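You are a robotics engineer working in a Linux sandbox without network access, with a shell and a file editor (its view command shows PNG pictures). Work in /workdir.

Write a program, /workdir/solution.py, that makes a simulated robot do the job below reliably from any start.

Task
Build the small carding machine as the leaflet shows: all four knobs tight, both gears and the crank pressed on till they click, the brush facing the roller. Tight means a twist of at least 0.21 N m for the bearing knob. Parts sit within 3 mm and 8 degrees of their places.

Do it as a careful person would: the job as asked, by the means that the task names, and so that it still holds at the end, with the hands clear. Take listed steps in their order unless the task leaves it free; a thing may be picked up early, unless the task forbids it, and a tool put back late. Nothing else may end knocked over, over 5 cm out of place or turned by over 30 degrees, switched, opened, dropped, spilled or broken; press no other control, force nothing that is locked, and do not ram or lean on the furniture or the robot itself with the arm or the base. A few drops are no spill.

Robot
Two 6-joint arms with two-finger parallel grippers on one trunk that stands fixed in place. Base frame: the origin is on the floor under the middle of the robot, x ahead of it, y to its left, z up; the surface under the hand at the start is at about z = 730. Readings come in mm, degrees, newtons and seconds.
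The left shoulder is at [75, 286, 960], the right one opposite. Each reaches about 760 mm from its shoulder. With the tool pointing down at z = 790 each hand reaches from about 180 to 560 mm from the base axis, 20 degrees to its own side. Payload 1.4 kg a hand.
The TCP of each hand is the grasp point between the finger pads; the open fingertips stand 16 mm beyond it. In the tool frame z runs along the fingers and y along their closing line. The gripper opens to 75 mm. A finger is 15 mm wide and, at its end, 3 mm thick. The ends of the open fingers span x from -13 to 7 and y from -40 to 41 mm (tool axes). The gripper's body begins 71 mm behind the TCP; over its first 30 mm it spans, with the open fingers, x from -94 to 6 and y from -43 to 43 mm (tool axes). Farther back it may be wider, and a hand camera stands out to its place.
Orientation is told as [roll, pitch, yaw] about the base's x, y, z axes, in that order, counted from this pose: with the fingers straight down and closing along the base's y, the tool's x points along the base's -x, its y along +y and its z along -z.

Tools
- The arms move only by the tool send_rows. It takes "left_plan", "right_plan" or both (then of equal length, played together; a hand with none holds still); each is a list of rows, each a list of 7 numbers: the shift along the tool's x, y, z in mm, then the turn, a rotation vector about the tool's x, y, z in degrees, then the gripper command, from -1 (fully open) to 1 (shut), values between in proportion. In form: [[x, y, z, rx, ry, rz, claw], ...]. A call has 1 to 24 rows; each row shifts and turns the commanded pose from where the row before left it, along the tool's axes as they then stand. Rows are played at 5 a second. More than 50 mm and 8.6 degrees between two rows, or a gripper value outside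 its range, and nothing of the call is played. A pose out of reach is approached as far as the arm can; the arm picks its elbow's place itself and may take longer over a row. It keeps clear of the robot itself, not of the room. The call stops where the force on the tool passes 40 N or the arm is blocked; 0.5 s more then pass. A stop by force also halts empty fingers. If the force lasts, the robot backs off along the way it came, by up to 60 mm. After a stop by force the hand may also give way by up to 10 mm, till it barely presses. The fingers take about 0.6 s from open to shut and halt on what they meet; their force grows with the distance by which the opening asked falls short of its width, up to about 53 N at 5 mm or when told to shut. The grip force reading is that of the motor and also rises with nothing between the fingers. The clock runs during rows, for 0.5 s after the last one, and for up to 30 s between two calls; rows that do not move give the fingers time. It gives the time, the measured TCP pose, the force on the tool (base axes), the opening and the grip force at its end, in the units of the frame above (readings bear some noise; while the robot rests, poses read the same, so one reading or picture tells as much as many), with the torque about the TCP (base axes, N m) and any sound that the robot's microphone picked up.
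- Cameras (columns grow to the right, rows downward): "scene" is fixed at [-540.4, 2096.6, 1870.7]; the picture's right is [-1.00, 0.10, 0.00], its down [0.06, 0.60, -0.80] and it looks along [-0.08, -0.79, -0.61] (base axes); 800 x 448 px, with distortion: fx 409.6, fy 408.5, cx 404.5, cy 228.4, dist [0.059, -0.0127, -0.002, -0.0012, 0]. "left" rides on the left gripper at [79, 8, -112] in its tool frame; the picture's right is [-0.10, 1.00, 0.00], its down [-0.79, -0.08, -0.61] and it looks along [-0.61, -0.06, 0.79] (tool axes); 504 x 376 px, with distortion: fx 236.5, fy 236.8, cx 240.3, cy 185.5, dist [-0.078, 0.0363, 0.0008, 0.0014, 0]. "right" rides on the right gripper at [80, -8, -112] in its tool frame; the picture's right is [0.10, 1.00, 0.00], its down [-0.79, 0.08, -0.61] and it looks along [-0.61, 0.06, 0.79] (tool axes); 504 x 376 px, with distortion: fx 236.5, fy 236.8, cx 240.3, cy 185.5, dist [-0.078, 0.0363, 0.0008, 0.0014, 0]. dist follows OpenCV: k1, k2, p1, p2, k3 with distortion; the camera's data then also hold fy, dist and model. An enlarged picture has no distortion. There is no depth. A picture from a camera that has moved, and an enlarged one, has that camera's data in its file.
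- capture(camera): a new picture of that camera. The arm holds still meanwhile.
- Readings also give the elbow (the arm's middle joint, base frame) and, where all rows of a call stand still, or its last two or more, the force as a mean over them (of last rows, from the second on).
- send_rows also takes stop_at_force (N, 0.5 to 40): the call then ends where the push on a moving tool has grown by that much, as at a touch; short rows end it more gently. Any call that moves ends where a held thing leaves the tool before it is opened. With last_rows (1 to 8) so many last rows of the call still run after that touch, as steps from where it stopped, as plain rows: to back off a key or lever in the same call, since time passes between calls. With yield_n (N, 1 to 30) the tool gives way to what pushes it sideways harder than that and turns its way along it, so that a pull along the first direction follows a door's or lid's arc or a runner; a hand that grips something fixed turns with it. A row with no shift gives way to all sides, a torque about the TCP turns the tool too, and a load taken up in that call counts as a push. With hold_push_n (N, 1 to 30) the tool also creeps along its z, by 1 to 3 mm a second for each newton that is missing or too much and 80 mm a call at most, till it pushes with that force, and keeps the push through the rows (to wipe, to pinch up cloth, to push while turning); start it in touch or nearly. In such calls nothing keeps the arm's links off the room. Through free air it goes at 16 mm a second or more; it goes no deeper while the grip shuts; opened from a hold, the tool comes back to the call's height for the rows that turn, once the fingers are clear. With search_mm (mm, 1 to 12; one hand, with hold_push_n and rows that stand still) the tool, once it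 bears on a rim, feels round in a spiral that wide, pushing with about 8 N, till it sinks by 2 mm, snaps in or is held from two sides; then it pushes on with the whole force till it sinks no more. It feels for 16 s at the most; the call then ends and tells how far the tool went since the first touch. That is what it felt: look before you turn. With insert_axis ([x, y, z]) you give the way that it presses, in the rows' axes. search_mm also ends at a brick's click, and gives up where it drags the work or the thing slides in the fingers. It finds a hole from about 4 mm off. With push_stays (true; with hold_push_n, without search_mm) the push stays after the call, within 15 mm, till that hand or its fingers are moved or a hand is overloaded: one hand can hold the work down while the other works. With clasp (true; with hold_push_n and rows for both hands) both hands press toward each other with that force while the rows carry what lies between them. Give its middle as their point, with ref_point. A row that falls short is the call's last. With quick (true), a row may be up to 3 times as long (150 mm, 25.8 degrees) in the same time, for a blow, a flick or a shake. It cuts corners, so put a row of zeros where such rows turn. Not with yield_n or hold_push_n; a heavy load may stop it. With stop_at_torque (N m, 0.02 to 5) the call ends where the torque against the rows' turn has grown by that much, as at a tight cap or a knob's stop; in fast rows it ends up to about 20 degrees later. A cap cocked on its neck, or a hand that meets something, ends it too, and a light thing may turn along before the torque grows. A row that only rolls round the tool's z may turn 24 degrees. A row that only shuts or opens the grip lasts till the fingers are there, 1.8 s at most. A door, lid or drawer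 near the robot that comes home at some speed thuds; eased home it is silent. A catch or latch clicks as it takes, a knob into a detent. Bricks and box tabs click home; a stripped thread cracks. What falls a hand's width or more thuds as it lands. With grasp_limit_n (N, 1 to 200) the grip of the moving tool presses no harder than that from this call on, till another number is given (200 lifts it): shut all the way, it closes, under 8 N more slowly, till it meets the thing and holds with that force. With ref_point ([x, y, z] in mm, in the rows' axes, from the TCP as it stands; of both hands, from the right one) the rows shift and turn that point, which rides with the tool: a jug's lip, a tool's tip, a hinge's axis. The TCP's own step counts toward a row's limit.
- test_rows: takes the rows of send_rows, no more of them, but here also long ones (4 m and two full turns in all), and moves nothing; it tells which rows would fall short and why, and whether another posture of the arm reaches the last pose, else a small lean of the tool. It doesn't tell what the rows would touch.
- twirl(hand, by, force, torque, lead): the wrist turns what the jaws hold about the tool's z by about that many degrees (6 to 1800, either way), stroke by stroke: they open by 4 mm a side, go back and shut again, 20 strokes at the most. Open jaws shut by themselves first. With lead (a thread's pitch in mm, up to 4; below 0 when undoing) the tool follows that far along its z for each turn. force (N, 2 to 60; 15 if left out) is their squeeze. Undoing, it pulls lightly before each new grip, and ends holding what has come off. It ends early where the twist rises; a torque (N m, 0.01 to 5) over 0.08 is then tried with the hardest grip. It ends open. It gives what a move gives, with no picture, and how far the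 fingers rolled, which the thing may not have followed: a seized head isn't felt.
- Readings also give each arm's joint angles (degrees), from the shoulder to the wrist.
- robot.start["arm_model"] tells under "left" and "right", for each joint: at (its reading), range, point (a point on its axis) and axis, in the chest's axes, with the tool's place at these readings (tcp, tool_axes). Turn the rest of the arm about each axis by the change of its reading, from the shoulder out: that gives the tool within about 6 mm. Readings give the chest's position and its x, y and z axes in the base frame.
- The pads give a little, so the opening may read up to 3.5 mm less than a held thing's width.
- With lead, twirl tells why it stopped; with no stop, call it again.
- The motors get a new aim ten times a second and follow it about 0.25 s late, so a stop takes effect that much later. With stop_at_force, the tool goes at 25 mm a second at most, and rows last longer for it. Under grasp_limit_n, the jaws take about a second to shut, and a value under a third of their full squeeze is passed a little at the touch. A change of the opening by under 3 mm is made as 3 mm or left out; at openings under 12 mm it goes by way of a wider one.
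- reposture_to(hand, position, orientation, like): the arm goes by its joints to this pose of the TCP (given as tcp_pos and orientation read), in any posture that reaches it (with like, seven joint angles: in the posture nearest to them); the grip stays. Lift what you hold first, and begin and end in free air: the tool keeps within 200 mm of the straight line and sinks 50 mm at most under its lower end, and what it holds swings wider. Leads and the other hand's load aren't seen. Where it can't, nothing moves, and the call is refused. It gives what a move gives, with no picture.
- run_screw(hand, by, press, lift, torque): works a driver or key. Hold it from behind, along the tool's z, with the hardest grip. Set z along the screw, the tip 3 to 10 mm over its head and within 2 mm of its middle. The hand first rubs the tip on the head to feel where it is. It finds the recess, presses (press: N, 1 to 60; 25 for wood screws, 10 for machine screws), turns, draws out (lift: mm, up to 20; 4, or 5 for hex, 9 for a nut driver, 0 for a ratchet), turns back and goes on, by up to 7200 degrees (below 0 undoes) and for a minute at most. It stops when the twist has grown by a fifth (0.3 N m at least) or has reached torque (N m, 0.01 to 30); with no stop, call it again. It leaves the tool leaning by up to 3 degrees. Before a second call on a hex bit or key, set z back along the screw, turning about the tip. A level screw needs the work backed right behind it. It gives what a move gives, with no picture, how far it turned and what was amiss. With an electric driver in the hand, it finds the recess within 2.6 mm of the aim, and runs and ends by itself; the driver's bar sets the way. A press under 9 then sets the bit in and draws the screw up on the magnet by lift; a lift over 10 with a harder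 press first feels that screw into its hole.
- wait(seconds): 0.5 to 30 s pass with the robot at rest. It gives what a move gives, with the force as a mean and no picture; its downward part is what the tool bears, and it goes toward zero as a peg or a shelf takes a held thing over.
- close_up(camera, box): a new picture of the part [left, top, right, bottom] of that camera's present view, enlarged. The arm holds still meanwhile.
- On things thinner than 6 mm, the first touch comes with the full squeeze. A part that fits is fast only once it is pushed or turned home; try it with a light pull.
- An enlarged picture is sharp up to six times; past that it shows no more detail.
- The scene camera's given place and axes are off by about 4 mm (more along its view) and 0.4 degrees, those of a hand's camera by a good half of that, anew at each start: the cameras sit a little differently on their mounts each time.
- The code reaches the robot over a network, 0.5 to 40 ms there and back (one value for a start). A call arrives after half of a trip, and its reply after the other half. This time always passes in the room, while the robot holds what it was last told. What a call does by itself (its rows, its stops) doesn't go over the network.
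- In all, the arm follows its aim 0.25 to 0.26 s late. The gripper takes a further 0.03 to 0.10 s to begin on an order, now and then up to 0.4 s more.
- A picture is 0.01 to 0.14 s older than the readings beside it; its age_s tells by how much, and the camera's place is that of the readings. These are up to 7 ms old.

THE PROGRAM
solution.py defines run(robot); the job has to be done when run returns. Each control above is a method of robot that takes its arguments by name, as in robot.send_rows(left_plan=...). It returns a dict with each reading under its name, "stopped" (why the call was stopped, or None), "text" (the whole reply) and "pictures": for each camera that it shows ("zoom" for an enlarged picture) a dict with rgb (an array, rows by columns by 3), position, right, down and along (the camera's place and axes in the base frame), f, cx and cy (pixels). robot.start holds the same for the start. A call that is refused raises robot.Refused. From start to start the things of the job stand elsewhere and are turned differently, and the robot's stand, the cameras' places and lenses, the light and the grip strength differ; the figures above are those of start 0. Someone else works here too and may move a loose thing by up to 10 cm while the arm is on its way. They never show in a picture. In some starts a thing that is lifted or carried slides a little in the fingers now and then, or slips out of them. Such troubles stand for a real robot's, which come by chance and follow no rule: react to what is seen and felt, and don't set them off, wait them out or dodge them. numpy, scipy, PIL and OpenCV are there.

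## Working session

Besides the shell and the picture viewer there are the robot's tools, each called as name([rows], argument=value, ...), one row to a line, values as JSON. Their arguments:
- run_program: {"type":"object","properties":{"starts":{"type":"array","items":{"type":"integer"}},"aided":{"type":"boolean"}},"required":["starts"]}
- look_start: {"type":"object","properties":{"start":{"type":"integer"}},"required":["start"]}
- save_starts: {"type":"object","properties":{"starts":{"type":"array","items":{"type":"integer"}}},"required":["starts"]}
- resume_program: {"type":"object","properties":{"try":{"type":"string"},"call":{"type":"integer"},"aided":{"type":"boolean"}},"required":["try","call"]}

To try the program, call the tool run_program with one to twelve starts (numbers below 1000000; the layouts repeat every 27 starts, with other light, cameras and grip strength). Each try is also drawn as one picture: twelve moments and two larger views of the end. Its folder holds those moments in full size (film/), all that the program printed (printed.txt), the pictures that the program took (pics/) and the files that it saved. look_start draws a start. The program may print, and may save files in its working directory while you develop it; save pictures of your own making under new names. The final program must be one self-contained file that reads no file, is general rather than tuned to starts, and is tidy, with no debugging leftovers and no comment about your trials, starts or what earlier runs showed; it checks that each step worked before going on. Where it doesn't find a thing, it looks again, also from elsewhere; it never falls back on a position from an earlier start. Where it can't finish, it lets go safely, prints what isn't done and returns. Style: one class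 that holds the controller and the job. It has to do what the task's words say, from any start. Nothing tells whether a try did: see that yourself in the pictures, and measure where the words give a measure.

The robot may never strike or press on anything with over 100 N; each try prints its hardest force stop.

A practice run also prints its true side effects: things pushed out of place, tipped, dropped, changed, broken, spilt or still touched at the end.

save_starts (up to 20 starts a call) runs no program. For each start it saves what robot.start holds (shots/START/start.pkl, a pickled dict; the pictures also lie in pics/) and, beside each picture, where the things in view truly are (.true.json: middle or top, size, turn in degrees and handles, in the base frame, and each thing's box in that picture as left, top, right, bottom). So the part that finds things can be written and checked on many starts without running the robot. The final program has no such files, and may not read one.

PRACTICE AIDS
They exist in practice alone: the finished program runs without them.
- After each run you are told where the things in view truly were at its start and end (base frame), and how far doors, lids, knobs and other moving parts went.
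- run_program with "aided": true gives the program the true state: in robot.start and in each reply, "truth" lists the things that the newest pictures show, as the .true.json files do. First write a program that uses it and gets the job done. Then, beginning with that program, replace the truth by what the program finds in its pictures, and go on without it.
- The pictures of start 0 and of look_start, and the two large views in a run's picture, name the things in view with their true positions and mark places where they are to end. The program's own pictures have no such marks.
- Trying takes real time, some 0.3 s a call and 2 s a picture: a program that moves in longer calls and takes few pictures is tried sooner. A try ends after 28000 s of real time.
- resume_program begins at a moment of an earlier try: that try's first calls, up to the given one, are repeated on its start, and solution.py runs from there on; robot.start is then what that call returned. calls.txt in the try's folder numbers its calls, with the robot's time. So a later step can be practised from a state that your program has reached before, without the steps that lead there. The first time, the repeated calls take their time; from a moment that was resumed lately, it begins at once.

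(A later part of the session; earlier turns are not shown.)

```bash
cd /workdir; cat dev/src/f_finding.py dev/src/h_planning.py
```

```text
    # ------------------------------------------------------------ finding

    def surprise(self, view, without=()):
        """On a coarse raster: the depth of what is known, and how much better each stuff explains the colour."""
        tone = tones(cv2.resize(view.rgb, tuple(view.size // 4), interpolation=cv2.INTER_AREA))
        rows, columns = np.indices(tone.shape[:2])
        pixels = np.stack([columns, rows], -1).reshape(-1, 2) * 4 + 1.5
        camera = self.eye(view)
        rays = np.c_[(pixels - view.centre) / view.f, np.ones(len(pixels))] @ camera[:3, :3].T
        depth, expected = (v.reshape(rows.shape) for v in self.first_hits(camera[:3, 3], rays, without=without))
        likely = np.exp(-mismatch(tone[..., None, :], slice(None)) / 2) / STUFF_SPREAD.prod(2)
        likely = likely.transpose(2, 3, 0, 1)
        likely = likely + 0.1 * likely[:, ::-1] + 0.5 * likely[STUFF['any']].max(0) + 0.2
        known = [likely[k].max(0) * cv2.dilate(np.uint8(expected == k), np.ones((3, 3))) for k in np.unique(expected)]
        ratio = np.clip(np.log(likely / np.max(known, 0)), -3, 3) * self.in_view(view, pixels).reshape(rows.shape)
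        ratio = np.where((expected == STUFF['any']) & np.isfinite(depth), np.minimum(ratio, 0), ratio)
        return SimpleNamespace(view=view, camera=camera, rays=rays, depth=depth, ratio=ratio)

    def colour_score(self, model, poses, maps):
        """How well a model's skin at each pose explains colours that nothing known explains; 1 is a full view."""
        skin, score = model.skin, np.zeros(len(poses))
        shaded = (poses[:, 2, :3] @ skin.normal.T < 0.6).astype(int)
        for m in maps:
            relative = inverse(m.camera) @ poses
            middle = carry(relative, [model.centre])[:, 0]
            reach = m.view.size / 2 + (m.view.f * length(model.extent) / np.maximum(middle[:, 2:], 1))
            near = np.flatnonzero((np.abs(self.project(m.view, middle) - m.view.size / 2) < reach).all(1))
            point = carry(relative[near], skin.point)
            cell = np.floor(self.project(m.view, point) / 4).astype(int)
            inside = ((cell >= 0) & (cell < m.view.size // 4)).all(-1) & (point[..., 2] > 20)
            column, row = np.moveaxis(cell * inside[..., None], -1, 0)
            facing = -(skin.normal @ np.swapaxes(relative[near, :3, :3], 1, 2) * unit(point)).sum(-1)
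            shown = inside & (facing > 0) & (point[..., 2] < m.depth[row, column] + 8)
            score[near] += (m.ratio[skin.stuff, shaded[near], row, column] * facing * shown) @ skin.area
        return score / (0.75 * skin.area.sum())

    def heights(self):
        """A function that sets poses down on the bare bench or, where piled, on whatever is known to lie there."""
        bench = self.where(self.bench)
        x, y = grid(np.arange(-260, 400, 5.0), np.arange(-640, 700, 5.0))
        top = carry(bench, [1e5 * Z])[0]
        depth = self.first_hits(top, carry(bench, np.c_[x, y, 0 * x]) - top)[0]
        bare = np.where((np.abs(x) < 165) & (np.abs(y) < 440), 0.0, -9)
        levels = np.stack([bare, np.clip((1 - depth) * 1e5, -9, 140)]).reshape(2, 132, -1)
        levels[1] = cv2.erode(levels[1], np.ones((2, 2)))

        def set_down(model, poses, piled):
            points = carry(inverse(bench) @ poses, model.hull[::len(model.hull) // 120 + 1])
            i, j = np.moveaxis(np.clip(np.rint((points[..., :2] + [260, 640]) / 5), 0, [131, 267]).astype(int), -1, 0)
            return shifted(poses, (levels[piled[:, None], i, j] - points[..., 2]).max(1)[:, None] * Z)
        return set_down

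    def evolve(self, poses, tags, score, jitter, settle, apart):
        """Improve poses by random changes that shrink, keeping several distinct ones alive. Best first."""
        for scale in (1, 1, 0.8, 0.6, 0.45, 0.3, 0.2, 0.12, 0):
            poses = settle(poses, tags)
            merit, kept = score(poses), []
            order = np.argsort(-merit)
            while len(order) and len(kept) < 12 + 40 * scale:
                kept.append(order[0])
                order = order[length(difference(poses[order[:1]], poses[order]) / apart) > 1.1 - 0.6 * scale]
            parents = np.r_[kept, self.random.choice(kept, int(500 * (scale > 0)))].astype(int)
            change = self.random.normal(size=(len(parents), 6)) * jitter * scale * (np.arange(len(parents)) >= len(kept))[:, None]
            poses, tags = nudged(poses[parents], change), tags[parents]
        return poses, merit[kept]

    def candidates(self, model, views, near=None):
        """Poses at which a thing that has come to rest might lie, by its colours, with their scores."""
        maps, set_down = [self.surprise(view) for view in views], self.heights()
        level = self.where(self.bench)[2, 3] + np.sort(model.extent)[0]
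        common = np.bincount(model.skin.stuff, model.skin.area, len(STUFFS)) > 0.25 * model.skin.area.sum()
        seeds, weights = [], []
        for m in maps:
            ahead = np.minimum((level - m.camera[2, 3]) / np.minimum(m.rays[:, 2], -1e-3), m.depth.ravel())
            seeds.append(m.camera[:3, 3] + ahead[:, None] * m.rays)
            weights.append(np.maximum(cv2.blur(m.ratio[common].max((0, 1)), (2, 2)).ravel(), 0) ** 2 * (ahead / m.view.f) ** 2)
        seeds, weights = np.concatenate(seeds), np.concatenate(weights)
        spot = carry(inverse(self.where(self.bench)), seeds)
        weights = weights * (np.abs(spot[:, 0] - 40) < 260) * (np.abs(spot[:, 1]) < 620)
        weights *= 1 if near is None else np.exp(-(length(seeds - near) / 150) ** 2)
        if not weights.any():
            return [], []
        count, hull = 4000, ConvexHull(model.hull)
        corners = model.hull[hull.simplices]
        area = length(np.cross(corners[:, 1] - corners[:, 0], corners[:, 2] - corners[:, 0]))
        down = hull.equations[self.random.choice(len(area), count, p=area / area.sum()), :3]
        R = spin(2, self.random.uniform(0, 360, count)) @ turning(
            unit(np.cross(down, -Z) + 1e-6 * X) * np.degrees(np.arccos(np.clip(-down[:, 2:], -1, 1))))
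        R[::3] = Rotation.random(len(R[::3]), self.random).as_matrix()
        anchors = model.centre + 0.4 * model.extent * self.random.uniform(-1, 1, (count, 3))
        places = seeds[self.random.choice(len(seeds), count, p=weights / weights.sum())]
        poses, centred = pose(places + (R @ (model.centre - anchors)[..., None])[..., 0], R), pose(-model.centre)
        size = length(model.extent)
        tilt, yaw = np.minimum(12, 300 / size), np.minimum(25, 700 / size)
        found, merit = self.evolve(
            poses, (self.random.uniform(size=count) < 0.25).astype(int),
            lambda T: self.colour_score(model, T @ centred, maps) - 0.004 * (T[:, 2, 3] - level),
            np.array([3 + size / 12] * 3 + [tilt, tilt, yaw]),
            lambda T, piled: set_down(model, T @ centred, piled) @ inverse(centred), np.array([8 + size / 6] * 3 + [70] * 3))
        return found @ centred, merit

    def try_pose(self, thing, T, views, doubt):
        """Fit a thing to views from a guess. Gives the evidence for it, its support and the state reached."""
        before = self.snapshot()
        self.believe(thing, thing.parent, inverse(self.where(thing.parent)) @ T, doubt)
        thing.support = thing.evidence = 0.0
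        self.match(views, [thing])
        trial = SimpleNamespace(evidence=thing.evidence, support=thing.support, pose=self.where(thing), state=self.snapshot())
        self.restore(before)
        return trial

    def best_guise(self, thing, trial, views):
        """The best of a fit and of the fits of the thing's other guises at the same place; upright wins a tie."""
        centre = pose(thing.model.centre)
        others = [self.try_pose(thing, trial.pose @ centre @ pose(R=R) @ inverse(centre), views, [1.5, 1.5, 1, 3, 3, 1])
                  for R in thing.model.guises[1:]]
        return max([trial] + others, key=lambda t: t.evidence + 0.5 * t.pose[2, 2])

    def find(self, thing, views, near=None):
        """Search kept views for a thing that lies loose somewhere; with near, its last place is tried too."""
        model, tried, trials = thing.model, [], []
        guesses = [] if thing.lost else [(self.where(thing), 0.3)]
        thing.lost, thing.parent = True, self.bench
        poses, scores = self.candidates(model, views, near)
        for T, score in zip(poses, scores):
            if score > max(0.15, 0.4 * scores[0]) and len(tried) < 5 and all(
                    distance(model, carry(inverse(other) @ T, model.hull)).max() > 7 for other in tried):
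                tried.append(T)
                guesses.append((T, score))
        for T, score in guesses:
            trial = self.try_pose(thing, T, views, [4, 4, 1.5, 7, 7, min(10, 400 / length(model.extent))])
            trials += [(trial.evidence + 3 * score, trial)] if trial.support > FOUND else []
        thing.lost = not trials
        if trials:
            best = self.best_guise(thing, max(trials, key=lambda item: item[0])[1], views)
            self.restore(best.state)
            self.loosen(thing, [1, 1, 0.5, 1, 1, 0.5])
            thing.support = best.support
        return not thing.lost

    def find_bench(self, views):
        """Find the board by its colours, then let its edges and those of the things on it set the arms right."""
        self.bench = self.add_thing('bench', None, np.eye(4), [25, 30, 3, 0.1, 0.1, 3])
        self.frame = self.add_thing('frame', self.bench, FRAME_HOME, [1, 1, 0.1, 0.05, 0.05, 0.3])
        for kind, place in HOLDERS:
            self.add_thing(kind, self.bench, pose(place), [0.7, 0.7, 0.3, 1, 1, 1])
        maps = [self.surprise(view, without=self.things) for view in views]
        marks = [(MODELS['bench'], np.eye(4), 4)] + [(t.model, t.local, 1) for t in (self.frame, self.named('large gear')[0])]
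        x, y, yaw = grid(np.arange(300, 720, 40), np.arange(-320, 400, 40), np.arange(-24, 25, 8))
        poses, _ = self.evolve(pose(np.c_[x, y, 0 * x + BOARD_HEIGHT], spin(2, yaw)), 0 * x,
                               lambda T: sum(share * self.colour_score(m, T @ local, maps) for m, local, share in marks),
                               np.array([20, 20, 0, 0, 0, 3]), lambda T, _: T, np.array([40] * 3 + [8] * 3))
        start = self.snapshot()
        for T in poses:
            self.restore(start)
            self.bench.local = T
            if all(self.match([view], self.things)[0] > 0.45 for view in views):
                return True
        return False

    def hands_for(self, points):
        """The free hands, the one nearest to the points first."""
        return sorted((hand for hand in SIDE if not self.arms[hand].load),
                      key=lambda hand: length(points.mean(0) - SHOULDER * [1, SIDE[hand], 1]))

    def survey(self):
        """Look over the whole bench, each round from other sides, till nothing is missing."""
        x, y = grid([-115, -40, 40, 115], [-135, -45, 45, 135])
        tiles = [(a, side * b) for side in (1, -1) for a, b in ((-90, 130), (130, 130), (130, 390), (-90, 390))]
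        views, sights = [], {tile: [] for tile in tiles}
        for _ in range(3):
            for tile in tiles:
                points = carry(self.where(self.bench), np.c_[x + tile[0], y + tile[1], 0 * x + 10])
                for hand in self.hands_for(points):
                    with contextlib.suppress(Trouble):
                        views.append(self.look_at(hand, points, (330, 400, 480), unlike=sights[tile]))
                        sights[tile].append(views[-1].sight)
                        break
            for thing in self.things:
                if thing.lost:
                    thing.checked = False
                    self.find(thing, views)
            if not any(thing.lost for thing in self.things):
                return

    def inspect(self, thing):
        """Look closely, from two sides, at where a part is thought to lie; then further round that place."""
        cloud = carry(self.where(thing), thing.model.cloud)
        middle, size = cloud.mean(0), length(thing.model.extent)
        ground = np.r_[middle[:2], self.where(self.bench)[2, 3] + 15] + 130 * CUBE * [1, 1, 0]
        views = []
        for points, ranges in ((np.r_[cloud, middle + 30 * CUBE], size + np.array([150, 200, 270])), (ground, (330, 400))):
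            for _ in range(2):
                hand = self.hands_for(points)[0]
                views.append(self.look_at(hand, points, ranges, [thing], [view.sight for view in views]))
            if self.find(thing, views, middle):
                thing.checked = points is not ground
                return
        self.survey()
        if thing.lost:
            raise Trouble(f'the {thing.kind} is not to be seen')

    def named(self, kind):
        return [thing for thing in self.things if thing.kind == kind]


    # ------------------------------------------------------------ choosing grips

    def hold_costs(self, hand, tools, widths, way, without):
        """What it costs to stand at each tool pose, to back off from it, and to draw the part out along way."""
        stages = np.stack([tools, tools @ pose(-BACK_OFF * Z), shifted(tools, way / 2), shifted(tools, way)])
        q, room = self.joints_for(hand, stages)
        room, costs = room.min(0), np.full(len(tools), np.inf)
        body = carry(tools, [[-44, 0, -110]])[:, 0]
        left = np.flatnonzero((room > 5) & (body[:, 2] > self.where(self.bench)[2, 3] + 25))
        gap = np.full(len(tools), np.inf)
        for stage in q:
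            if len(left):
                found = self.clearance(hand, stage[left], widths[left] + SPARE, without, beyond=9)
                gap[left] = np.minimum(gap[left], found)
                left = left[found > 0.5]
        if len(left):
            sight = carry(tools[left], np.linspace(self.arms[hand].mount[:3, 3], 10 * Z, 12)[:-2])
            hidden = self.gaps(sight, 0.0, without) < 2
            hidden |= distance(TRUNK, sight.reshape(-1, 3)).reshape(len(left), -1).min(1) < 15
            costs[left] = 40 / room[left] + 4 * np.exp(-gap[left] / 2.5) + 1.5 * (1 + tools[left, 2, 2]) + 6 * hidden
        return costs

    def way_out(self, thing):
        """The shift that frees a part from its seat or from what stands round it."""
        T, frame = self.where(thing), self.where(self.frame)
        for place in (place for place in self.seats if place.kind == thing.kind):
            short, aside = self.offset(thing, place)
            if short.min() < place.entry and aside.max() < 4:
                return frame[:3, :3] @ place.way * (place.entry - short.min() + HOVER)
        rises = np.arange(15, 80, 10)
        free = self.gaps(carry(shifted(T, np.outer(rises, Z)), thing.model.cloud), 0.0, [thing]) > 8
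        return rises[free.argmax()] * Z

    def target(self, place, goal, short=0.0):
        """Where a part belongs when it is short of its seat; gears and crank go by their roller as it lies."""
        if place.axle is None:
            return self.where(self.frame) @ shifted(goal, short * place.way)
        roller = self.seats[place.axle]
        return self.where(roller.part) @ inverse(roller.poses[0]) @ shifted(goal, short * place.way)

    def offset(self, thing, place):
        """How far the spots of a part are short of its seat, and how far to the side of it."""
        home = place.poses[0]
        on_frame = home @ inverse(self.target(place, home)) @ self.where(thing) @ GRIPS[thing.kind].turns
        miss = carry(on_frame, place.spots) - carry(home, place.spots)
        miss = miss[length(miss).max(1).argmin()]
        short = miss @ place.way
        return short, length(miss - np.outer(short, place.way))

    def seat_costs(self, hand, thing, place, tools, widths):
        """Costs (seat pose, grip) of bringing a part home with each of the grips."""
        frame = self.where(self.frame)
        way = frame[:3, :3] @ place.way * (place.entry + HOVER)
        return np.array([self.hold_costs(hand, T @ tools, widths, way, [thing]) for T in frame @ place.poses])

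    def end_costs(self, thing, place):
        """For each hand and grip, the cost at the seat of the best grip of that family."""
        grips, costs = GRIPS[thing.kind], {}
        for hand in SIDE:
            each = self.seat_costs(hand, thing, place, grips.tool, grips.width).min(0)
            costs[hand] = np.tile(each.reshape(len(grips.turns), -1).min(0), len(grips.turns))
        return costs

    def start_costs(self, thing):
        grips, way = GRIPS[thing.kind], self.way_out(thing)
        return {hand: self.hold_costs(hand, self.where(thing) @ grips.tool, grips.width, way, [thing]) for hand in SIDE}

    def meeting_poses(self, thing, count):
        """Poses in the free air between the arms at which a part might change hands."""
        places = self.random.uniform([260, -110, 890], [420, 110, 1000], (count, 3))
        return pose(places, Rotation.random(count, self.random).as_matrix()) @ pose(-thing.model.centre)

    def meeting_costs(self, hand, poses, tools):
        """Costs (pose, grip) of holding a part in the air with each of the grips."""
        held = poses[:, None] @ tools
        room = np.minimum(self.joints_for(hand, held)[1], self.joints_for(hand, held @ pose(-BACK_OFF * Z))[1])
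        crossing = SIDE[hand] * held[..., 1, 2]
        fit = (room > 15) & (held[..., 2, 2] < 0.35) & (crossing < 0.3)
        return np.where(fit, 40 / np.maximum(room, 15) + crossing + 1, np.inf)

    @staticmethod
    def hands_apart(tools, widths, other_tools, other_widths):
        """The room between two hands on one part, for each pair of grips."""
        radii = HAND_SPHERES[:, 3] + 0.06 * (14 - HAND_SPHERES[:, 2])
        others = carry(other_tools, hand_centres(other_widths + SPARE)).reshape(-1, 3)
        return np.array([((cdist(own, others) - radii[:, None]).min(0).reshape(len(other_tools), -1) - radii).min(1)
                         for own in carry(tools, hand_centres(widths + SPARE))])

    def plan(self, thing, starts, ends):
        """The cheapest run of holds (hand, tool pose on the part, width) that brings a part to its seat."""
        grips, nodes = GRIPS[thing.kind], {}
        for hand in SIDE:
            noise = self.random.uniform(0, 3, len(grips.cost))
            ranks = [np.argsort(grips.cost + cost + noise)[:count]
                     for cost, count in ((starts[hand], 45), (ends[hand], 60), (noise, 45))]
            chosen = np.unique(np.concatenate(ranks + [[(grips.cost + starts[hand] + ends[hand]).argmin()]]))
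            nodes[hand] = SimpleNamespace(tool=grips.tool[chosen], width=grips.width[chosen], cost=grips.cost[chosen],
                                          start=starts[hand][chosen], end=ends[hand][chosen])
        if isinstance(thing.parent, str):
            own, width = nodes[thing.parent], self.arms[thing.parent].width
            own.tool[0], own.width[0], own.cost[0], own.start[0] = inverse(thing.local), width, 0, 0
            own.end[0] = ends['held']
        runs = {hand: [(cost, [(hand, k)]) for k, cost in enumerate(n.cost + n.start)] for hand, n in nodes.items()}
        best, links = (np.inf, None), None
        for handovers in range(3):
            done = [(cost + end, run) for hand in SIDE for (cost, run), end in zip(runs[hand], nodes[hand].end)]
            best = min([best] + done, key=lambda item: item[0])
            if best[0] < (handovers + 1) * (HANDOVER + 4) or handovers == 2:
                break
            links = links or self.links(thing, nodes)
            totals = {hand: np.array([cost for cost, _ in runs[OTHER[hand]]])[:, None] + links[hand] for hand in SIDE}
            runs = {hand: [(totals[hand][i, k] + nodes[hand].cost[k], runs[OTHER[hand]][i][1] + [(hand, k)])
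                           for k, i in enumerate(totals[hand].argmin(0))] for hand in SIDE}
        if best[1] is None:
            raise Trouble(f'no grip brings the {thing.kind} to its place')
        return [SimpleNamespace(hand=hand, tool=nodes[hand].tool[k], width=nodes[hand].width[k], cost=best[0])
                for hand, k in best[1]]

    def links(self, thing, nodes):
        """For each taking hand, the cost (giver's grip, taker's grip) of a handover."""
        left, right, poses = nodes['left'], nodes['right'], self.meeting_poses(thing, 300)
        strain = np.full((len(left.tool), len(right.tool)), np.inf)
        for a, b in zip(self.meeting_costs('left', poses, left.tool), self.meeting_costs('right', poses, right.tool)):
            strain = np.minimum(strain, a[:, None] + b)
        apart = self.hands_apart(left.tool, left.width, right.tool, right.width)
        cost = np.where(apart > 2, HANDOVER + strain + 5 * np.exp(-np.abs(apart) / 4), np.inf)
        return {'right': cost, 'left': cost.T}
```

```bash
cd /workdir; cat dev/src/g_motion.py
```

```text
    # ------------------------------------------------------------ keeping clear

    def arm_shape(self, hand, q, opening=None):
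        """Centres (..., n, 3) and radii of spheres that fill a hand and its arm."""
        local = hand_centres(self.opening(hand) if opening is None else opening)
        links, radii = arm_spheres(hand, q)
        centres = np.concatenate([carry(self.tool_at(hand, q), local), carry(self.base_error(hand), links)], -2)
        return centres, np.r_[HAND_SPHERES[:, 3], radii]

    def gaps(self, centres, radii, without=(), beyond=30.0):
        """The least distance from each set of spheres (m, n, 3) to the things on the bench."""
        points, radii = centres.reshape(-1, 3), np.broadcast_to(radii, centres.shape[:-1]).ravel()
        gap = np.full(len(points), beyond)
        for thing in self.things:
            if thing.lost or any(thing is t for t in without):
                continue
            model = thing.model
            local = carry(inverse(self.where(thing)), points)
            near = (np.abs(local - model.centre) - model.extent).max(1) < radii + beyond
            for size in (radii <= 13, radii > 13):
                chosen = np.flatnonzero(near & size)
                if len(chosen):
                    found = distance(model, local[chosen], beyond + radii[chosen].max()) - radii[chosen]
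                    gap[chosen] = np.minimum(gap[chosen], found)
        return gap.reshape(centres.shape[:-1]).min(-1)

    def arms_gap(self, centres, radii, other_centres, other_radii):
        """The least distance from each set of spheres (m, n, 3) to one other set."""
        gap = np.full(len(centres), np.inf)
        for centre, radius in zip(other_centres, other_radii):
            gap = np.minimum(gap, (length(centres - centre) - radii).min(-1) - radius)
        return gap

    def own_gap(self, hand, q, opening):
        """The room between a hand and the robot itself, both as it truly stands and as the robot reads it."""
        both = np.array([q, self.as_read(hand, q)])
        links, radii = arm_spheres(hand, both)
        bulk = HAND_SPHERES[:, 3] > 9
        centres = np.concatenate([carry(forward(hand, both)[0], hand_centres(opening)[..., bulk, :]), links[..., :1, :]], -2)
        sizes = np.r_[HAND_SPHERES[bulk, 3], radii[0]]
        trunk = distance(TRUNK, centres.reshape(-1, 3)).reshape(centres.shape[:-1]) - sizes
        upper_arm = length(centres[0, :, -21:-1, None] - links[0, :, None, -3:]) - sizes[-21:-1, None] - radii[-3:]
        return np.minimum(trunk.min((0, 2)), upper_arm.min((1, 2)))

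    def clearance(self, hand, q, opening=None, without=(), with_load=False, mind_other=False, beyond=30.0):
        """The room left round an arm at each of the joint angles q (m, 6)."""
        load, opening = self.arms[hand].load, self.opening(hand) if opening is None else opening
        centres, radii = self.arm_shape(hand, q, opening)
        gap = self.own_gap(hand, q, opening)
        if load and with_load:
            cloud = carry(self.tool_at(hand, q) @ load.local, load.model.cloud)
            gap = np.minimum(gap, distance(TRUNK, cloud.reshape(-1, 3)).reshape(len(q), -1).min(1))
            centres, radii = np.concatenate([centres, cloud], 1), np.pad(radii, (0, cloud.shape[1]))
        skipped = [*without, load] + ([] if mind_other else [self.arms[OTHER[hand]].load])
        gap = np.minimum(gap, self.gaps(centres, radii, skipped, beyond))
        if mind_other:
            other = self.arm_shape(OTHER[hand], self.joints(OTHER[hand]))
            near = (length(other[0][:, None] - centres.reshape(-1, 3)[::7]).min(1) < 170) & (other[1] > 4)
            gap = np.minimum(gap, self.arms_gap(centres, radii, other[0][near], other[1][near]) - 10)
        return gap

    def lead_out(self, hand, q):
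        """The nearest joint angles, a straight move up or back from q, that leave arm and load good room."""
        T, steps = self.tool_at(hand, q), np.arange(0, 90, 8.0)
        ways = unit(np.array([Z, -T[:3, 2], Z - T[:3, 2], -X, Z - X]))
        lines, room = self.joints_for(hand, shifted(T, steps[:, None] * ways[:, None]))
        gap = self.clearance(hand, lines.reshape(-1, 6), with_load=True, mind_other=True, beyond=20).reshape(room.shape)
        passable = np.minimum.accumulate(np.where((room > 2) | (steps == 0), gap, -np.inf), 1) > gap[0, 0] - 0.7
        return lines.reshape(-1, 6)[np.where(passable, np.minimum(gap, 18) - 0.06 * steps, -np.inf).argmax()]

    def route(self, hand, start, goal, margin=22.0):
        """Joint angles to pass on the way to goal, such that arm and load keep clear of everything."""
        ends = forward(hand, [start, goal])[0]
        end_gaps = self.clearance(hand, np.array([start, goal]), with_load=True, mind_other=True)
        stops = [start, goal, self.rest_joints(hand)]
        for T, rise, back in itertools.product(ends, (35, 80, 140, 210), (0, 0.6)):
            inward = unit((SHOULDER * [1, SIDE[hand], 1] - T[:3, 3]) * [1, 1, 0])
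            q, room = backward(hand, shifted(T, rise * (Z + back * inward)))
            stops += [q] if room > 2 else []
        for T, back in itertools.product(ends, (40, 90)):
            q, room = backward(hand, T @ pose(-back * Z))
            stops += [q] if room > 2 else []
        for share in self.random.uniform(size=20):
            q = start + share * (goal - start) + self.random.normal(size=6) * 18 - [0, 20, 0, 0, 0, 0]
            stops += [q] if backward(hand, forward(hand, q)[0])[1] > 10 and q[2] > 25 else []
        stops = np.array(stops)
        roomy = self.clearance(hand, stops, with_load=True, mind_other=True) > margin
        vias = [k for k in range(2, len(stops)) if roomy[k]]
        cost = length((stops[:, None] - stops) * [1.5, 1.5, 1.2, 0.8, 0.8, 0.5]) + 8
        ways = [(0, *via, 1) for count in (0, 1, 2) for via in itertools.permutations(vias, count)]
        ways += [(0, a, 2, b, 1) for a, b in itertools.permutations(vias[1:], 2) if roomy[2]]
        ways.sort(key=lambda way: cost[way[:-1], way[1:]].sum())
        free = {}

        def passable(a, b):
            if (a, b) not in free:
                q = np.linspace(stops[a], stops[b], int(cost[a, b] / 2.5) + 2)
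                tools = forward(hand, q)[0]
                need = np.full(len(q), margin)
                for end, gap in zip(ends, end_gaps):
                    need = np.minimum(need, gap - 1 + 0.15 * length(tools[:, :3, 3] - end[:3, 3]))
                free[a, b] = (self.clearance(hand, q, with_load=True, mind_other=True, beyond=margin + 1) > need).all()
            return free[a, b]

        for way in ways:
            legs = list(zip(way, way[1:]))
            if len(free) < 150 and all(free.get(leg, True) for leg in legs) and all(passable(*leg) for leg in legs):
                return stops[list(way)]
        raise Trouble(f'no clear way for the {hand} arm')

    @staticmethod
    def rest_joints(hand):
        return backward(hand, pose([270, SIDE[hand] * 320, 1010], spin(1, -15) @ DOWN))[0]

    # ------------------------------------------------------------ moving

    def as_read(self, hand, q):
        """The joint readings at which the arm truly stands at q."""
        return q - self.joint_error(hand, q - self.joint_error(hand, q))

    def play(self, hand, aims, opening=None, **options):
        """Set the fingers, then command a run of poses. Gives False where the robot ended it early."""
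        arm = self.arms[hand]
        if opening is not None:
            arm.claw, aims = float(np.clip(1 - 2 * opening / FULL_OPENING, -1, 1)), [arm.aim, *aims]
        for first in range(0, len(aims), 24):
            chunk = np.asarray(aims[first:first + 24])
            steps = inverse(np.concatenate([[arm.aim], chunk[:-1]])) @ chunk
            rows = np.c_[steps[:, :3, 3], Rotation.from_matrix(steps[:, :3, :3]).as_rotvec(degrees=True),
                         np.full(len(steps), arm.claw)]
            try:
                self.take_reading(self.robot.send_rows(**{hand + '_plan': rows.round(4).tolist()}, **options))
            except self.robot.Refused as refusal:
                raise Trouble(f'a move of the {hand} arm was refused: {refusal}') from refusal
            arm.aim = chunk[-1]
            if self.reading['stopped'] or 'out of reach' in self.reading['text']:
                arm.aim = self.read_pose(hand)
                return False
        return True

    def follow(self, hand, stops, pace=1.0):
        """Go through true joint angles in straight joint moves, easing in and out."""
        self.arms[hand].sag = np.zeros(6)
        stops = [backward(hand, self.arms[hand].aim)[0]] + [self.as_read(hand, q) for q in stops]
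        q = np.concatenate([np.linspace(a, b, 40, endpoint=False) for a, b in zip(stops, stops[1:])] + [stops[-1:]])
        tools = forward(hand, q)[0]
        steps = difference(tools[:-1], tools[1:])
        effort = np.maximum.reduce([length(steps[:, :3]) / 36, length(steps[:, 3:]) / 7.5,
                                    np.abs(np.diff(q, axis=0)).max(1) / 8]) / pace
        done = np.r_[0, np.cumsum(effort + 1e-9)]
        speeds = np.ones(int(done[-1]) + 3)
        speeds[[0, -2, -1]] = 0.5, 0.5, 0.2
        marks = np.cumsum(speeds) / speeds.sum() * done[-1]
        return self.play(hand, forward(hand, np.array([np.interp(marks, done, joint) for joint in q.T]).T)[0])

    def travel(self, hand, goal):
        """Like go_to, but the other arm makes room if it has to."""
        alone, together = (self.clearance(hand, goal[None], with_load=True, mind_other=minded)[0] for minded in (False, True))
        if together < min(alone, 25) and not self.arms[OTHER[hand]].load:
            self.rest(OTHER[hand])
        try:
            self.go_to(hand, goal)
        except Trouble:
            if self.reading['stopped'] or self.arms[OTHER[hand]].load:
                raise
            self.rest(OTHER[hand])
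            self.go_to(hand, goal)

    def go_to(self, hand, goal):
        """Go to true joint angles by a clear way, with a straight run where start or end is tight."""
        start = self.joints(hand)
        stops = self.route(hand, self.lead_out(hand, start), self.lead_out(hand, goal))
        arrived = np.abs(stops[0] - start).max() < 0.3 or self.glide(hand, self.tool_at(hand, stops[0]), 14)
        arrived = arrived and self.follow(hand, stops[1:])
        arrived = arrived and (np.abs(stops[-1] - goal).max() < 0.3 or self.glide(hand, self.tool_at(hand, goal), 10))
        if not arrived:
            raise Trouble(f'the {hand} arm was stopped on its way')

    def rest(self, hand):
        if np.abs(self.joints(hand) - self.rest_joints(hand)).max() > 4:
            self.go_to(hand, self.rest_joints(hand))

    def trace(self, hand, tools, efforts=0.0, **options):
        """Lead the tool through true poses that lie close together; efforts are added to the joints' aims."""
        q = self.as_read(hand, self.joints_for(hand, tools)[0]) + self.arms[hand].sag + efforts
        return self.play(hand, forward(hand, q)[0], **options)

    def effort(self, hand, force, point, q=None):
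        """By how much the soft joints must be aimed beyond where they stand to exert a force at a point."""
        _, points, axes = forward(hand, self.joints(hand) if q is None else q)
        return (np.cross(point - points, force) * axes).sum(1) / 1000 * (1 / STIFFNESS + USUAL_FLEX)

    def aimed(self, hand):
        """The true pose that the tool would have if nothing held it back."""
        q = backward(hand, self.arms[hand].aim)[0] - self.arms[hand].sag
        return self.tool_at(hand, q + self.joint_error(hand, q))

    def glide(self, hand, goal, step=8.0, **options):
        """Move the tool along a straight line."""
        start = self.aimed(hand)
        change = difference(start, goal)
        count = int(max(length(change[:3]), 2 * length(change[3:])) / step) + 1
        return self.trace(hand, nudged(start, np.outer(np.arange(1, count + 1) / count, change)), **options)

    def settle(self, hand, goal, spots, tolerance, way=Z, lead=()):
        """Correct the aim till spots that ride on the tool stand within tolerance; along way counts less.

        With lead, the tool first creeps in from those distances along way, so that no joint has to turn back.
        """
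        for short in [*lead] + [0] * (7 - len(lead) // 2):
            aim = shifted(goal, short * way)
            if length(difference(self.aimed(hand), aim)) > 0.2 and not self.glide(hand, aim):
                raise Trouble(f'the {hand} hand was stopped')
            here = self.where(hand)
            miss = carry(here, spots) - carry(aim, spots)
            excused = (0.75 if lead else 0.6) * np.outer(miss @ way, way)
            if not short and length(miss - excused).max() < tolerance:
                return
            wanted, reached = self.joints_for(hand, np.array([shifted(aim, excused.mean(0) * bool(lead)), here]))[0]
            self.arms[hand].sag = np.clip(self.arms[hand].sag + 0.75 * (wanted - reached), -4, 4)

    def fingers(self, hand, opening):
        self.play(hand, [], opening)

    def snap(self, hand, points=None, least=90):
        """A view from a hand's camera, enlarged to just hold the given points."""
        lens = self.arms[hand].lens
        size = np.array(lens['rgb'].shape[1::-1])
        low, high = np.zeros(2), size
        if points is not None:
            seen = carry(inverse(self.camera(hand)), points)
            pixels = lens['f'] * seen[:, :2] / np.maximum(seen[:, 2:], 20) + [lens['cx'], lens['cy']]
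            pixels = np.clip(pixels, 0, size)
            half = size / 2 * np.clip(((np.ptp(pixels, axis=0) + 24) / size).max(), least / size[0], 1)
            middle = np.clip((pixels.min(0) + pixels.max(0)) / 2, half, size - half)
            low, high = middle - half, middle + half
        picture = self.robot.close_up(camera=hand, box=[int(round(v)) for v in (*low, *high)])['pictures']['zoom']
        if self.bench is None:
            self.balance(hand, picture)
        return self.prepare_view(hand, picture)

    def viewpoints(self, hand, points, ranges, through=(), unlike=(), faces=Z):
        """Joint angles from which the hand's camera sees the points, the best first.

        The things in through hide nothing. Lines of sight like those in unlike are avoided, and so are
        those that graze a plane with the normal faces.
        """
        arm, target = self.arms[hand], points.mean(0)
        away, bearing, slant, roll = grid(ranges, np.arange(0, 360, 20), (12, 27, 42, 57, 72), (-60, -30, 0, 30, 60))
        R = spin(2, bearing) @ spin(1, -slant) @ DOWN @ spin(2, roll) @ spin(1, 17)
        sight = R @ spin(1, -17) @ Z
        q, room = self.joints_for(hand, pose(target - away[:, None] * sight - R @ arm.mount[:3, 3], R))
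        cameras = self.tool_at(hand, q) @ arm.mount
        seen = carry(inverse(cameras), points)
        across, down = seen[..., 0] / seen[..., 2], seen[..., 1] / seen[..., 2]
        framed = (np.abs(across) < 1) & (down > -0.77) & (down < -0.12)
        cost = away / 250 + slant / 90 + length(q - self.joints(hand)) / 120
        cost += 5 * np.exp(-(sight @ faces / 0.35) ** 2)
        for earlier in unlike:
            cost += 2 * np.exp(-(length(sight - earlier) / 0.5) ** 2)
        chosen = np.flatnonzero((room > 20) & (cameras[:, 0, 3] > 150))
        chosen = chosen[np.argsort((cost - 4 * framed.mean(1))[chosen])[:150]]
        if len(chosen):
            chosen = chosen[self.clearance(hand, q[chosen], with_load=True, mind_other=True) > 25][:50]
        centres, radii = self.arm_shape(OTHER[hand], self.joints(OTHER[hand]))
        for k in chosen:
            origin = cameras[k, :3, 3]
            rays = points - origin
            along = np.clip((centres - origin) @ rays.T / (rays ** 2).sum(1), 0, 1)
            free = (length(origin + along[..., None] * rays - centres[:, None]) > radii[:, None]).all(0)
            free &= self.first_hits(origin, rays, without=through)[0] > 1 - 3 / length(rays)
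            cost[k] -= 5 * (framed[k] & free).mean()
        return q[chosen[np.argsort(cost[chosen])]]

    def look_at(self, hand, points, ranges, through=(), unlike=()):
        """Bring a hand's camera to a good place and take in a view of the points."""
        places = self.viewpoints(hand, points, ranges, through, unlike)
        if len(places) < 20 and not self.arms[OTHER[hand]].load:
            self.rest(OTHER[hand])
            places = self.viewpoints(hand, points, ranges, through, unlike)
        for q in places[:6]:
            try:
                self.travel(hand, q)
            except Trouble:
                continue
            view = self.snap(hand, points)
            self.absorb([view])
            view.sight = unit(points.mean(0) - self.camera(hand)[:3, 3])
            return self.keep(view)
        raise Trouble(f'the {hand} camera has no place to look from')
```

```bash
cd /workdir; cat dev/src/i_handling.py dev/src/i_screwing.py dev/src/i_tpress.py dev/src/j_job.py
```

```text
    # ------------------------------------------------------------ handling a part

    def views_of(self, thing, hands, spots=()):
        """From each camera, a view of a thing with its surroundings and enlarged ones of the spots it can see."""
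        T, views = self.where(thing), []
        for hand in hands:
            views.append(self.snap(hand, carry(T, thing.model.centre + (thing.model.extent + 25) * CUBE)))
            for spot in spots:
                pixel = self.project(views[-1], carry(inverse(self.camera(hand)), [spot]))
                if length(thing.model.extent) > 40 and self.in_view(views[-1], pixel)[0]:
                    views.insert(0, self.snap(hand, spot + 20 * CUBE))
        return views

    def holds(self, hand, width):
        return max(width - 7.5, 0.35 * width) < self.opening(hand) < width + 3

    def watch(self, thing, hands, spots=()):
        """Measure anew how a held part sits in the fingers, and how it stands to what is round it."""
        if not self.holds(thing.parent, self.arms[thing.parent].width):
            raise Trouble(f'the {thing.kind} has left the fingers')
        views = self.views_of(thing, hands, spots)
        for slid in (1, 5):
            self.loosen(thing, slid * SLIP, 10 * Z)
            self.absorb(views)
            if thing.support > FOUND:
                return
        raise Trouble(f'the {thing.kind} is not seen in the fingers')

    def grasp(self, thing, hold):
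        """Take a part, from where it lies or from the other hand."""
        hand, giver = hold.hand, thing.parent if isinstance(thing.parent, str) else None
        arm, spot, planned = self.arms[hand], [10 * Z], self.where(thing)
        self.fingers(hand, hold.width + SPARE)
        self.travel(hand, self.joints_for(hand, planned @ hold.tool @ pose(-BACK_OFF * Z))[0])
        for back in (BACK_OFF, 0):
            self.settle(hand, self.where(thing) @ hold.tool @ pose(-back * Z), spot, 1 + back / 10)
            if giver:
                self.watch(thing, SIDE)
            else:
                self.loosen(thing, [2, 2, 0.5, 1, 1, 1] if back else [0.5] * 6)
                self.absorb(self.views_of(thing, [hand]))
                if back and (thing.support < FOUND or length(difference(planned, self.where(thing))) > 12):
                    thing.checked = False
                    raise Trouble(f'the {thing.kind} is not where it was')
        self.settle(hand, self.where(thing) @ hold.tool, spot, 1.0)
        self.fingers(hand, 0)
        if not self.holds(hand, hold.width):
            self.fingers(hand, hold.width + SPARE)
            self.back_off(hand)
            thing.checked = False
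            raise Trouble(f'the grip on the {thing.kind} missed')
        held = inverse(self.where(hand)) @ self.where(thing) @ hold.tool
        squared = pose(held[:3, 3] * [1, 0, 1], turning(np.degrees(np.cross(held[:3, 1], Y))) @ held[:3, :3])
        self.believe(thing, hand, squared @ inverse(hold.tool), [0.1] * 6)
        self.loosen(thing, [0.5, 0.4, 0.5, 0.8, 1, 0.8], 10 * Z)
        arm.load, arm.width = thing, hold.width
        if giver:
            self.arms[giver].load = None
            self.fingers(giver, self.arms[giver].width + SPARE)
            self.back_off(giver)

    def back_off(self, hand):
        self.glide(hand, self.where(hand) @ pose(-BACK_OFF * Z))

    def release(self, thing, parent):
        """Open the fingers and draw the hand back; the part then rides on parent."""
        hand = thing.parent
        self.believe(thing, parent, inverse(self.where(parent)) @ self.where(thing), [1, 1, 2, 2, 2, 1])
        self.arms[hand].load = None
        self.fingers(hand, self.arms[hand].width + SPARE)
        self.back_off(hand)

    def hand_over(self, thing, hold):
        """Hold a part out where the other hand can take it with the given grip."""
        giver, taker = thing.parent, hold.hand
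        poses, own = self.meeting_poses(thing, 3000), inverse(thing.local)
        cost = (self.meeting_costs(giver, poses, own[None]) + self.meeting_costs(taker, poses, hold.tool[None]))[:, 0]
        for k in np.argsort(cost)[:min(np.isfinite(cost).sum(), 40)]:
            q = self.joints_for(giver, poses[k] @ own)[0]
            taking = self.joints_for(taker, poses[k] @ hold.tool @ pose(np.outer([0, -BACK_OFF], Z)))[0]
            centres, radii = self.arm_shape(giver, q)
            room = min(self.clearance(giver, q[None], with_load=True)[0], self.clearance(taker, taking).min(),
                       self.arms_gap(*self.arm_shape(taker, taking), centres[radii > 20], radii[radii > 20]).min() + 10)
            if room > 25:
                self.rest(taker)
                self.travel(giver, q)
                return self.grasp(thing, hold)
        raise Trouble(f'no place to pass the {thing.kind} on')

    def fetch(self, thing, place):
        """Get a part into a hand, in a grip with which it can be put on its seat. Gives the pose to bring it to."""
        grips, ends = GRIPS[thing.kind], self.end_costs(thing, place)
        for _ in range(4):
            if not isinstance(thing.parent, str):
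                hold, way = self.plan(thing, self.start_costs(thing), ends)[0], self.way_out(thing)
                self.grasp(thing, hold)
                self.glide(hold.hand, shifted(self.where(hold.hand), way), 5)
            hand = thing.parent
            self.watch(thing, [hand])
            turned = grips.turns @ inverse(thing.local)
            costs = self.seat_costs(hand, thing, place, turned, np.full(len(turned), self.arms[hand].width))
            ends['held'] = costs.min()
            holds = self.plan(thing, {side: np.full(len(grips.cost), np.inf) for side in SIDE}, ends)
            if len(holds) == 1:
                k, turn = np.unravel_index(costs.argmin(), costs.shape)
                thing.local = inverse(turned[turn])
                return place.poses[k]
            self.hand_over(thing, holds[1])
        raise Trouble(f'no good grip on the {thing.kind}')

    def post_watcher(self, thing, spots, way):
        """Bring the free hand's camera to where it sees the spots from another side. Gives the cameras to use."""
        hand = thing.parent
        points = (spots[:, None] + 9 * CUBE).reshape(-1, 3)
        sight = unit(points.mean(0) - self.camera(hand)[:3, 3])
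        for q in self.viewpoints(OTHER[hand], points, (230, 300, 380, 470), [self.frame], [sight, -Z], way)[:4]:
            with contextlib.suppress(Trouble):
                self.go_to(OTHER[hand], q)
                return list(SIDE)
        return [hand]

    def engage(self, thing, place, goal):
        """Line a held part up with its seat and feel it in by a few millimetres. Gives the cameras that see it."""
        hand, way = thing.parent, self.where(self.frame)[:3, :3] @ place.way
        bite = min(place.entry - place.rest + 2, 9)

        def tool(short):
            return self.target(place, goal, short) @ inverse(thing.local)

        def spots():
            return carry(self.target(place, goal, place.entry), place.spots)

        self.travel(hand, self.joints_for(hand, tool(place.entry + HOVER))[0])
        hands = self.post_watcher(thing, spots(), way)
        self.watch(thing, hands)
        for _ in range(5):
            self.settle(hand, tool(place.entry + 8), carry(thing.local, place.spots), 1.8, way)
            self.watch(thing, hands, spots())
            self.settle(hand, tool(place.entry + 1), carry(thing.local, place.spots), 0.8, way, (4.5, 2))
            bottom = tool(place.entry - bite)
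            self.glide(hand, bottom, 2.5)
            for radius in (1.5, 3):
                if (self.where(hand) - bottom)[:3, 3] @ way > bite - 4.5:
                    self.stir(hand, tool(place.entry - 2), way, radius, spots().mean(0))
                    self.glide(hand, bottom, 2.5)
            self.watch(thing, hands)
            short, aside = self.offset(thing, place)
            if short.max() < place.entry - 2.5 and aside.max() < 2.5:
                return hands
            self.glide(hand, tool(place.entry + HOVER))
        raise Trouble(f'the {thing.kind} does not go in')

    def stir(self, hand, goal, way, radius, point):
        """Circle about a pose in a spiral that opens and closes again, bearing lightly against way at a point."""
        across, rows = unit(np.cross(way, [0.1, 1, 0.1])), np.arange(20)[:, None]
        angle, size = rows * 2 * np.pi / 6.5, radius * np.interp(rows, (0, 7, 15, 19), (0.4, 1, 1, 0))
        self.trace(hand, shifted(goal, size * (np.cos(angle) * across + np.sin(angle) * np.cross(way, across))),
                   np.interp(rows, (0, 2, 17, 19), (0.3, 1, 1, 0)) * self.effort(hand, -FEEL * way, point))

    def set_on(self, thing, place, goal):
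        """Put a held part on its seat and let go."""
        hand = thing.parent
        hands = self.engage(thing, place, goal)
        way = self.where(self.frame)[:3, :3] @ place.way
        bottom = self.target(place, goal, place.rest - 2) @ inverse(thing.local)
        self.glide(hand, bottom, 4)
        if (self.where(hand) - bottom)[:3, 3] @ way > 5:
            self.stir(hand, bottom, way, 1.5, carry(self.where(thing), place.spots).mean(0))
        self.release(thing, self.frame)
        return hands

    def seated(self, thing, place, goal, hands):
        """Whether the cameras show a part on its seat rather than where the fingers left it."""
        views = self.views_of(thing, hands)
        thing.lost = True
        self.absorb(views)
        trials = [self.try_pose(thing, T, views, [1, 1, 1.5, 2, 2, 1])
                  for T in (self.where(self.frame) @ goal, self.where(thing))]
        best = max(trials, key=lambda trial: trial.evidence)
        self.restore(best.state)
        short, aside = self.offset(thing, place)
        return best.support > FOUND and np.abs(short).max() < 1.8 and aside.max() < 2.5


    # ------------------------------------------------------------ screwing

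    def best_stroke(self, thing, place):
        """The hand, and its tool poses on the frame, that turn a knob clockwise farthest in one go."""
        grips, frame, options = GRIPS['knob'], self.where(self.frame), []
        tools = place.poses[0] @ grips.tool.reshape(len(grips.turns), -1, 4, 4)[:, grips.cost[:len(grips.cost) // len(grips.turns)] == 0]
        for hand in SIDE:
            q, room = self.joints_for(hand, frame @ shifted(tools, np.outer([-2, 7], Z)[:, None, None]))
            free = room.min(0) > 14
            for level in q:
                if free.any():
                    free[free] = self.clearance(hand, level[free], KNOB_OPENING, [thing], beyond=9) > 4
            ahead = np.cumprod([np.roll(free, k, 0) for k in range(16)], 0).sum(0)
            merit = ahead - tools[..., 2, 2]
            turn, grip = np.unravel_index(merit.argmax(), merit.shape)
            options.append((merit.max(), hand, tools[turn, grip], 15 * (ahead[turn, grip] - 1)))
        _, hand, first, sweep = max(options, key=lambda option: option[0])
        if sweep < 30:
            raise Trouble(f'no room to turn the {place.name}')
        turns = pose(R=spin(2, -np.linspace(0, sweep, 2 * sweep // 15 + 1)))
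        return hand, place.poses[0] @ turns @ inverse(place.poses[0]) @ first, sweep

    def knob_height(self, thing, place, hand):
        """Measure how far a knob on its stud still is from its seat."""
        self.believe(thing, self.frame, shifted(place.poses[0], self.offset(thing, place)[0] * Z), [0.2, 0.2, 1.5, 0.5, 0.5, 0.1])
        self.absorb(self.views_of(thing, [hand]))
        if thing.support < FOUND:
            thing.checked = False
            raise Trouble(f'the {place.name} is not seen on its stud')
        return self.offset(thing, place)[0][0]

    def screw(self, thing, place):
        """Run a knob down its stud, stroke by stroke, till it takes the twist."""
        hand, stroke, sweep = self.best_stroke(thing, place)
        height = self.offset(thing, place)[0][0]

        def tools():
            return self.where(self.frame) @ shifted(stroke, (height - 2) * Z)

        self.fingers(hand, KNOB_OPENING)
        self.travel(hand, self.joints_for(hand, shifted(tools()[0], 20 * Z))[0])
        for count in range(int(2 * 360 * place.rest / PITCH / sweep) + 5):
            if count % 4 == 0:
                height = self.knob_height(thing, place, hand)
            self.settle(hand, tools()[0], [8 * Z], 2.5)
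            stride = 2 if height > 1.2 else 1
            if self.trace(hand, tools()[stride::stride], opening=0, stop_at_torque=TWIST, quick=stride > 1):
                height = max(height - PITCH * sweep / 360, 0)
                thing.local = shifted(place.poses[0], height * Z)
            else:
                resisted = 'torque' in (self.reading['stopped'] or '') and self.holds(hand, 28)
                self.fingers(hand, KNOB_OPENING)
                height = self.knob_height(thing, place, hand)
                if resisted and height < 0.8:
                    self.glide(hand, shifted(self.where(hand), 25 * Z))
                    return
            reached = length(difference(tools(), self.aimed(hand)[None])).argmin()
            self.trace(hand, tools()[:reached + 1:3][::-1], opening=KNOB_OPENING, quick=True)
        raise Trouble(f'the {place.name} does not get tight')


    # ------------------------------------------------------------ pressing

    def pressing_poses(self, thing, place):
        """Hands, tool poses on the part's seat and tool points that bear on it either side of the axle; best first."""
        around, tilt = grid(np.arange(0, 360, 15), np.arange(-45, 46, 15))
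        tips = np.c_[-6 * np.sign(tilt), 0 * tilt, 16 + 0 * tilt]
        tools = pose(-place.spots[0], spin(0, around) @ spin(1, 90 + tilt)) @ pose(-tips)
        near = self.target(place, place.poses[0], self.offset(thing, place)[0][0] + 4)
        way, options = near[:3, :3] @ place.way, []
        for hand in SIDE:
            costs = self.hold_costs(hand, near @ tools, np.full(len(tools), STRADDLE - SPARE), 10 * way, ())
            for k in np.flatnonzero(np.isfinite(costs)):
                q = self.joints_for(hand, near @ tools[k])[0]
                aim, room = backward(hand, forward(hand, q + self.effort(hand, -20 * way, near[:3, 3], q))[0])
                lag = length(difference(forward(hand, q)[0], forward(hand, aim)[0])[:3])
                options.append((costs[k] + lag / 8 + 40 / max(room, 1), hand, tools[k], tips[k], lag))
        return [option[1:] for option in sorted(options, key=lambda option: option[0])]

    # ------------------------------------------------------------ the job

    def prepare(self):
        if not self.find_bench([self.snap(hand) for hand in SIDE]):
            raise Trouble('the board is not to be seen')
        for kind in LOOSE:
            self.add_thing(kind, self.bench, np.eye(4), np.ones(6)).lost = True
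        for hand in SIDE:
            self.rest(hand)
        self.survey()

    def choose(self, place):
        """The part that is most easily brought to a seat."""
        used = [other.part for other in self.seats]
        parts = [t for t in self.named(place.kind) if not any(t is u for u in used)]
        if any(t.lost for t in parts):
            self.survey()
        parts = [t for t in parts if not t.lost]
        if not parts:
            raise Trouble(f'no {place.kind} is to be seen')
        if len(parts) == 1:
            return parts[0]
        ends, grips = self.end_costs(parts[0], place), GRIPS[place.kind]
        return min(parts, key=lambda t: min((grips.cost + cost + np.minimum(ends[hand], 30)).min()
                                            for hand, cost in self.start_costs(t).items()))

    def mount(self, place):
        """Fill one seat of the leaflet, starting over after each trouble."""
        for _ in range(TRIES):
            try:
                return self.fit_part(place)
            except Trouble as trouble:
                print(f'{place.name}: {trouble}')
                self.recover()
        raise Trouble(f'the {place.name} could not be fitted')

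    def fit_part(self, place):
        thing = next((arm.load for arm in self.arms.values() if arm.load), None) or self.choose(place)
        while not thing.checked:
            self.inspect(thing)
        goal = self.fetch(thing, place)
        hands = self.set_on(thing, place, goal)
        if place.kind == 'knob':
            self.screw(thing, place)
        elif not self.seated(thing, place, goal, hands):
            thing.checked = False
            raise Trouble(f'the {place.name} does not sit right')
        self.believe(thing, self.frame, goal, [0.4, 0.4, 0.2, 0.3, 0.3, 0.3])
        place.part = thing

    def recover(self):
        """Write off a part that has left the fingers: it is taken to lie below where it was last held."""
        for hand, arm in self.arms.items():
            thing = arm.load
            if thing and not self.holds(hand, arm.width):
                T, arm.load, thing.lost = self.where(thing), None, True
                below = self.heights()(thing.model, T[None], np.ones(1, int))[0]
                self.believe(thing, self.bench, inverse(self.where(self.bench)) @ below, np.ones(6))
                thing.checked = False
                self.fingers(hand, arm.width + SPARE)
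        for hand in SIDE:
            with contextlib.suppress(Trouble):
                self.rest(hand)
```

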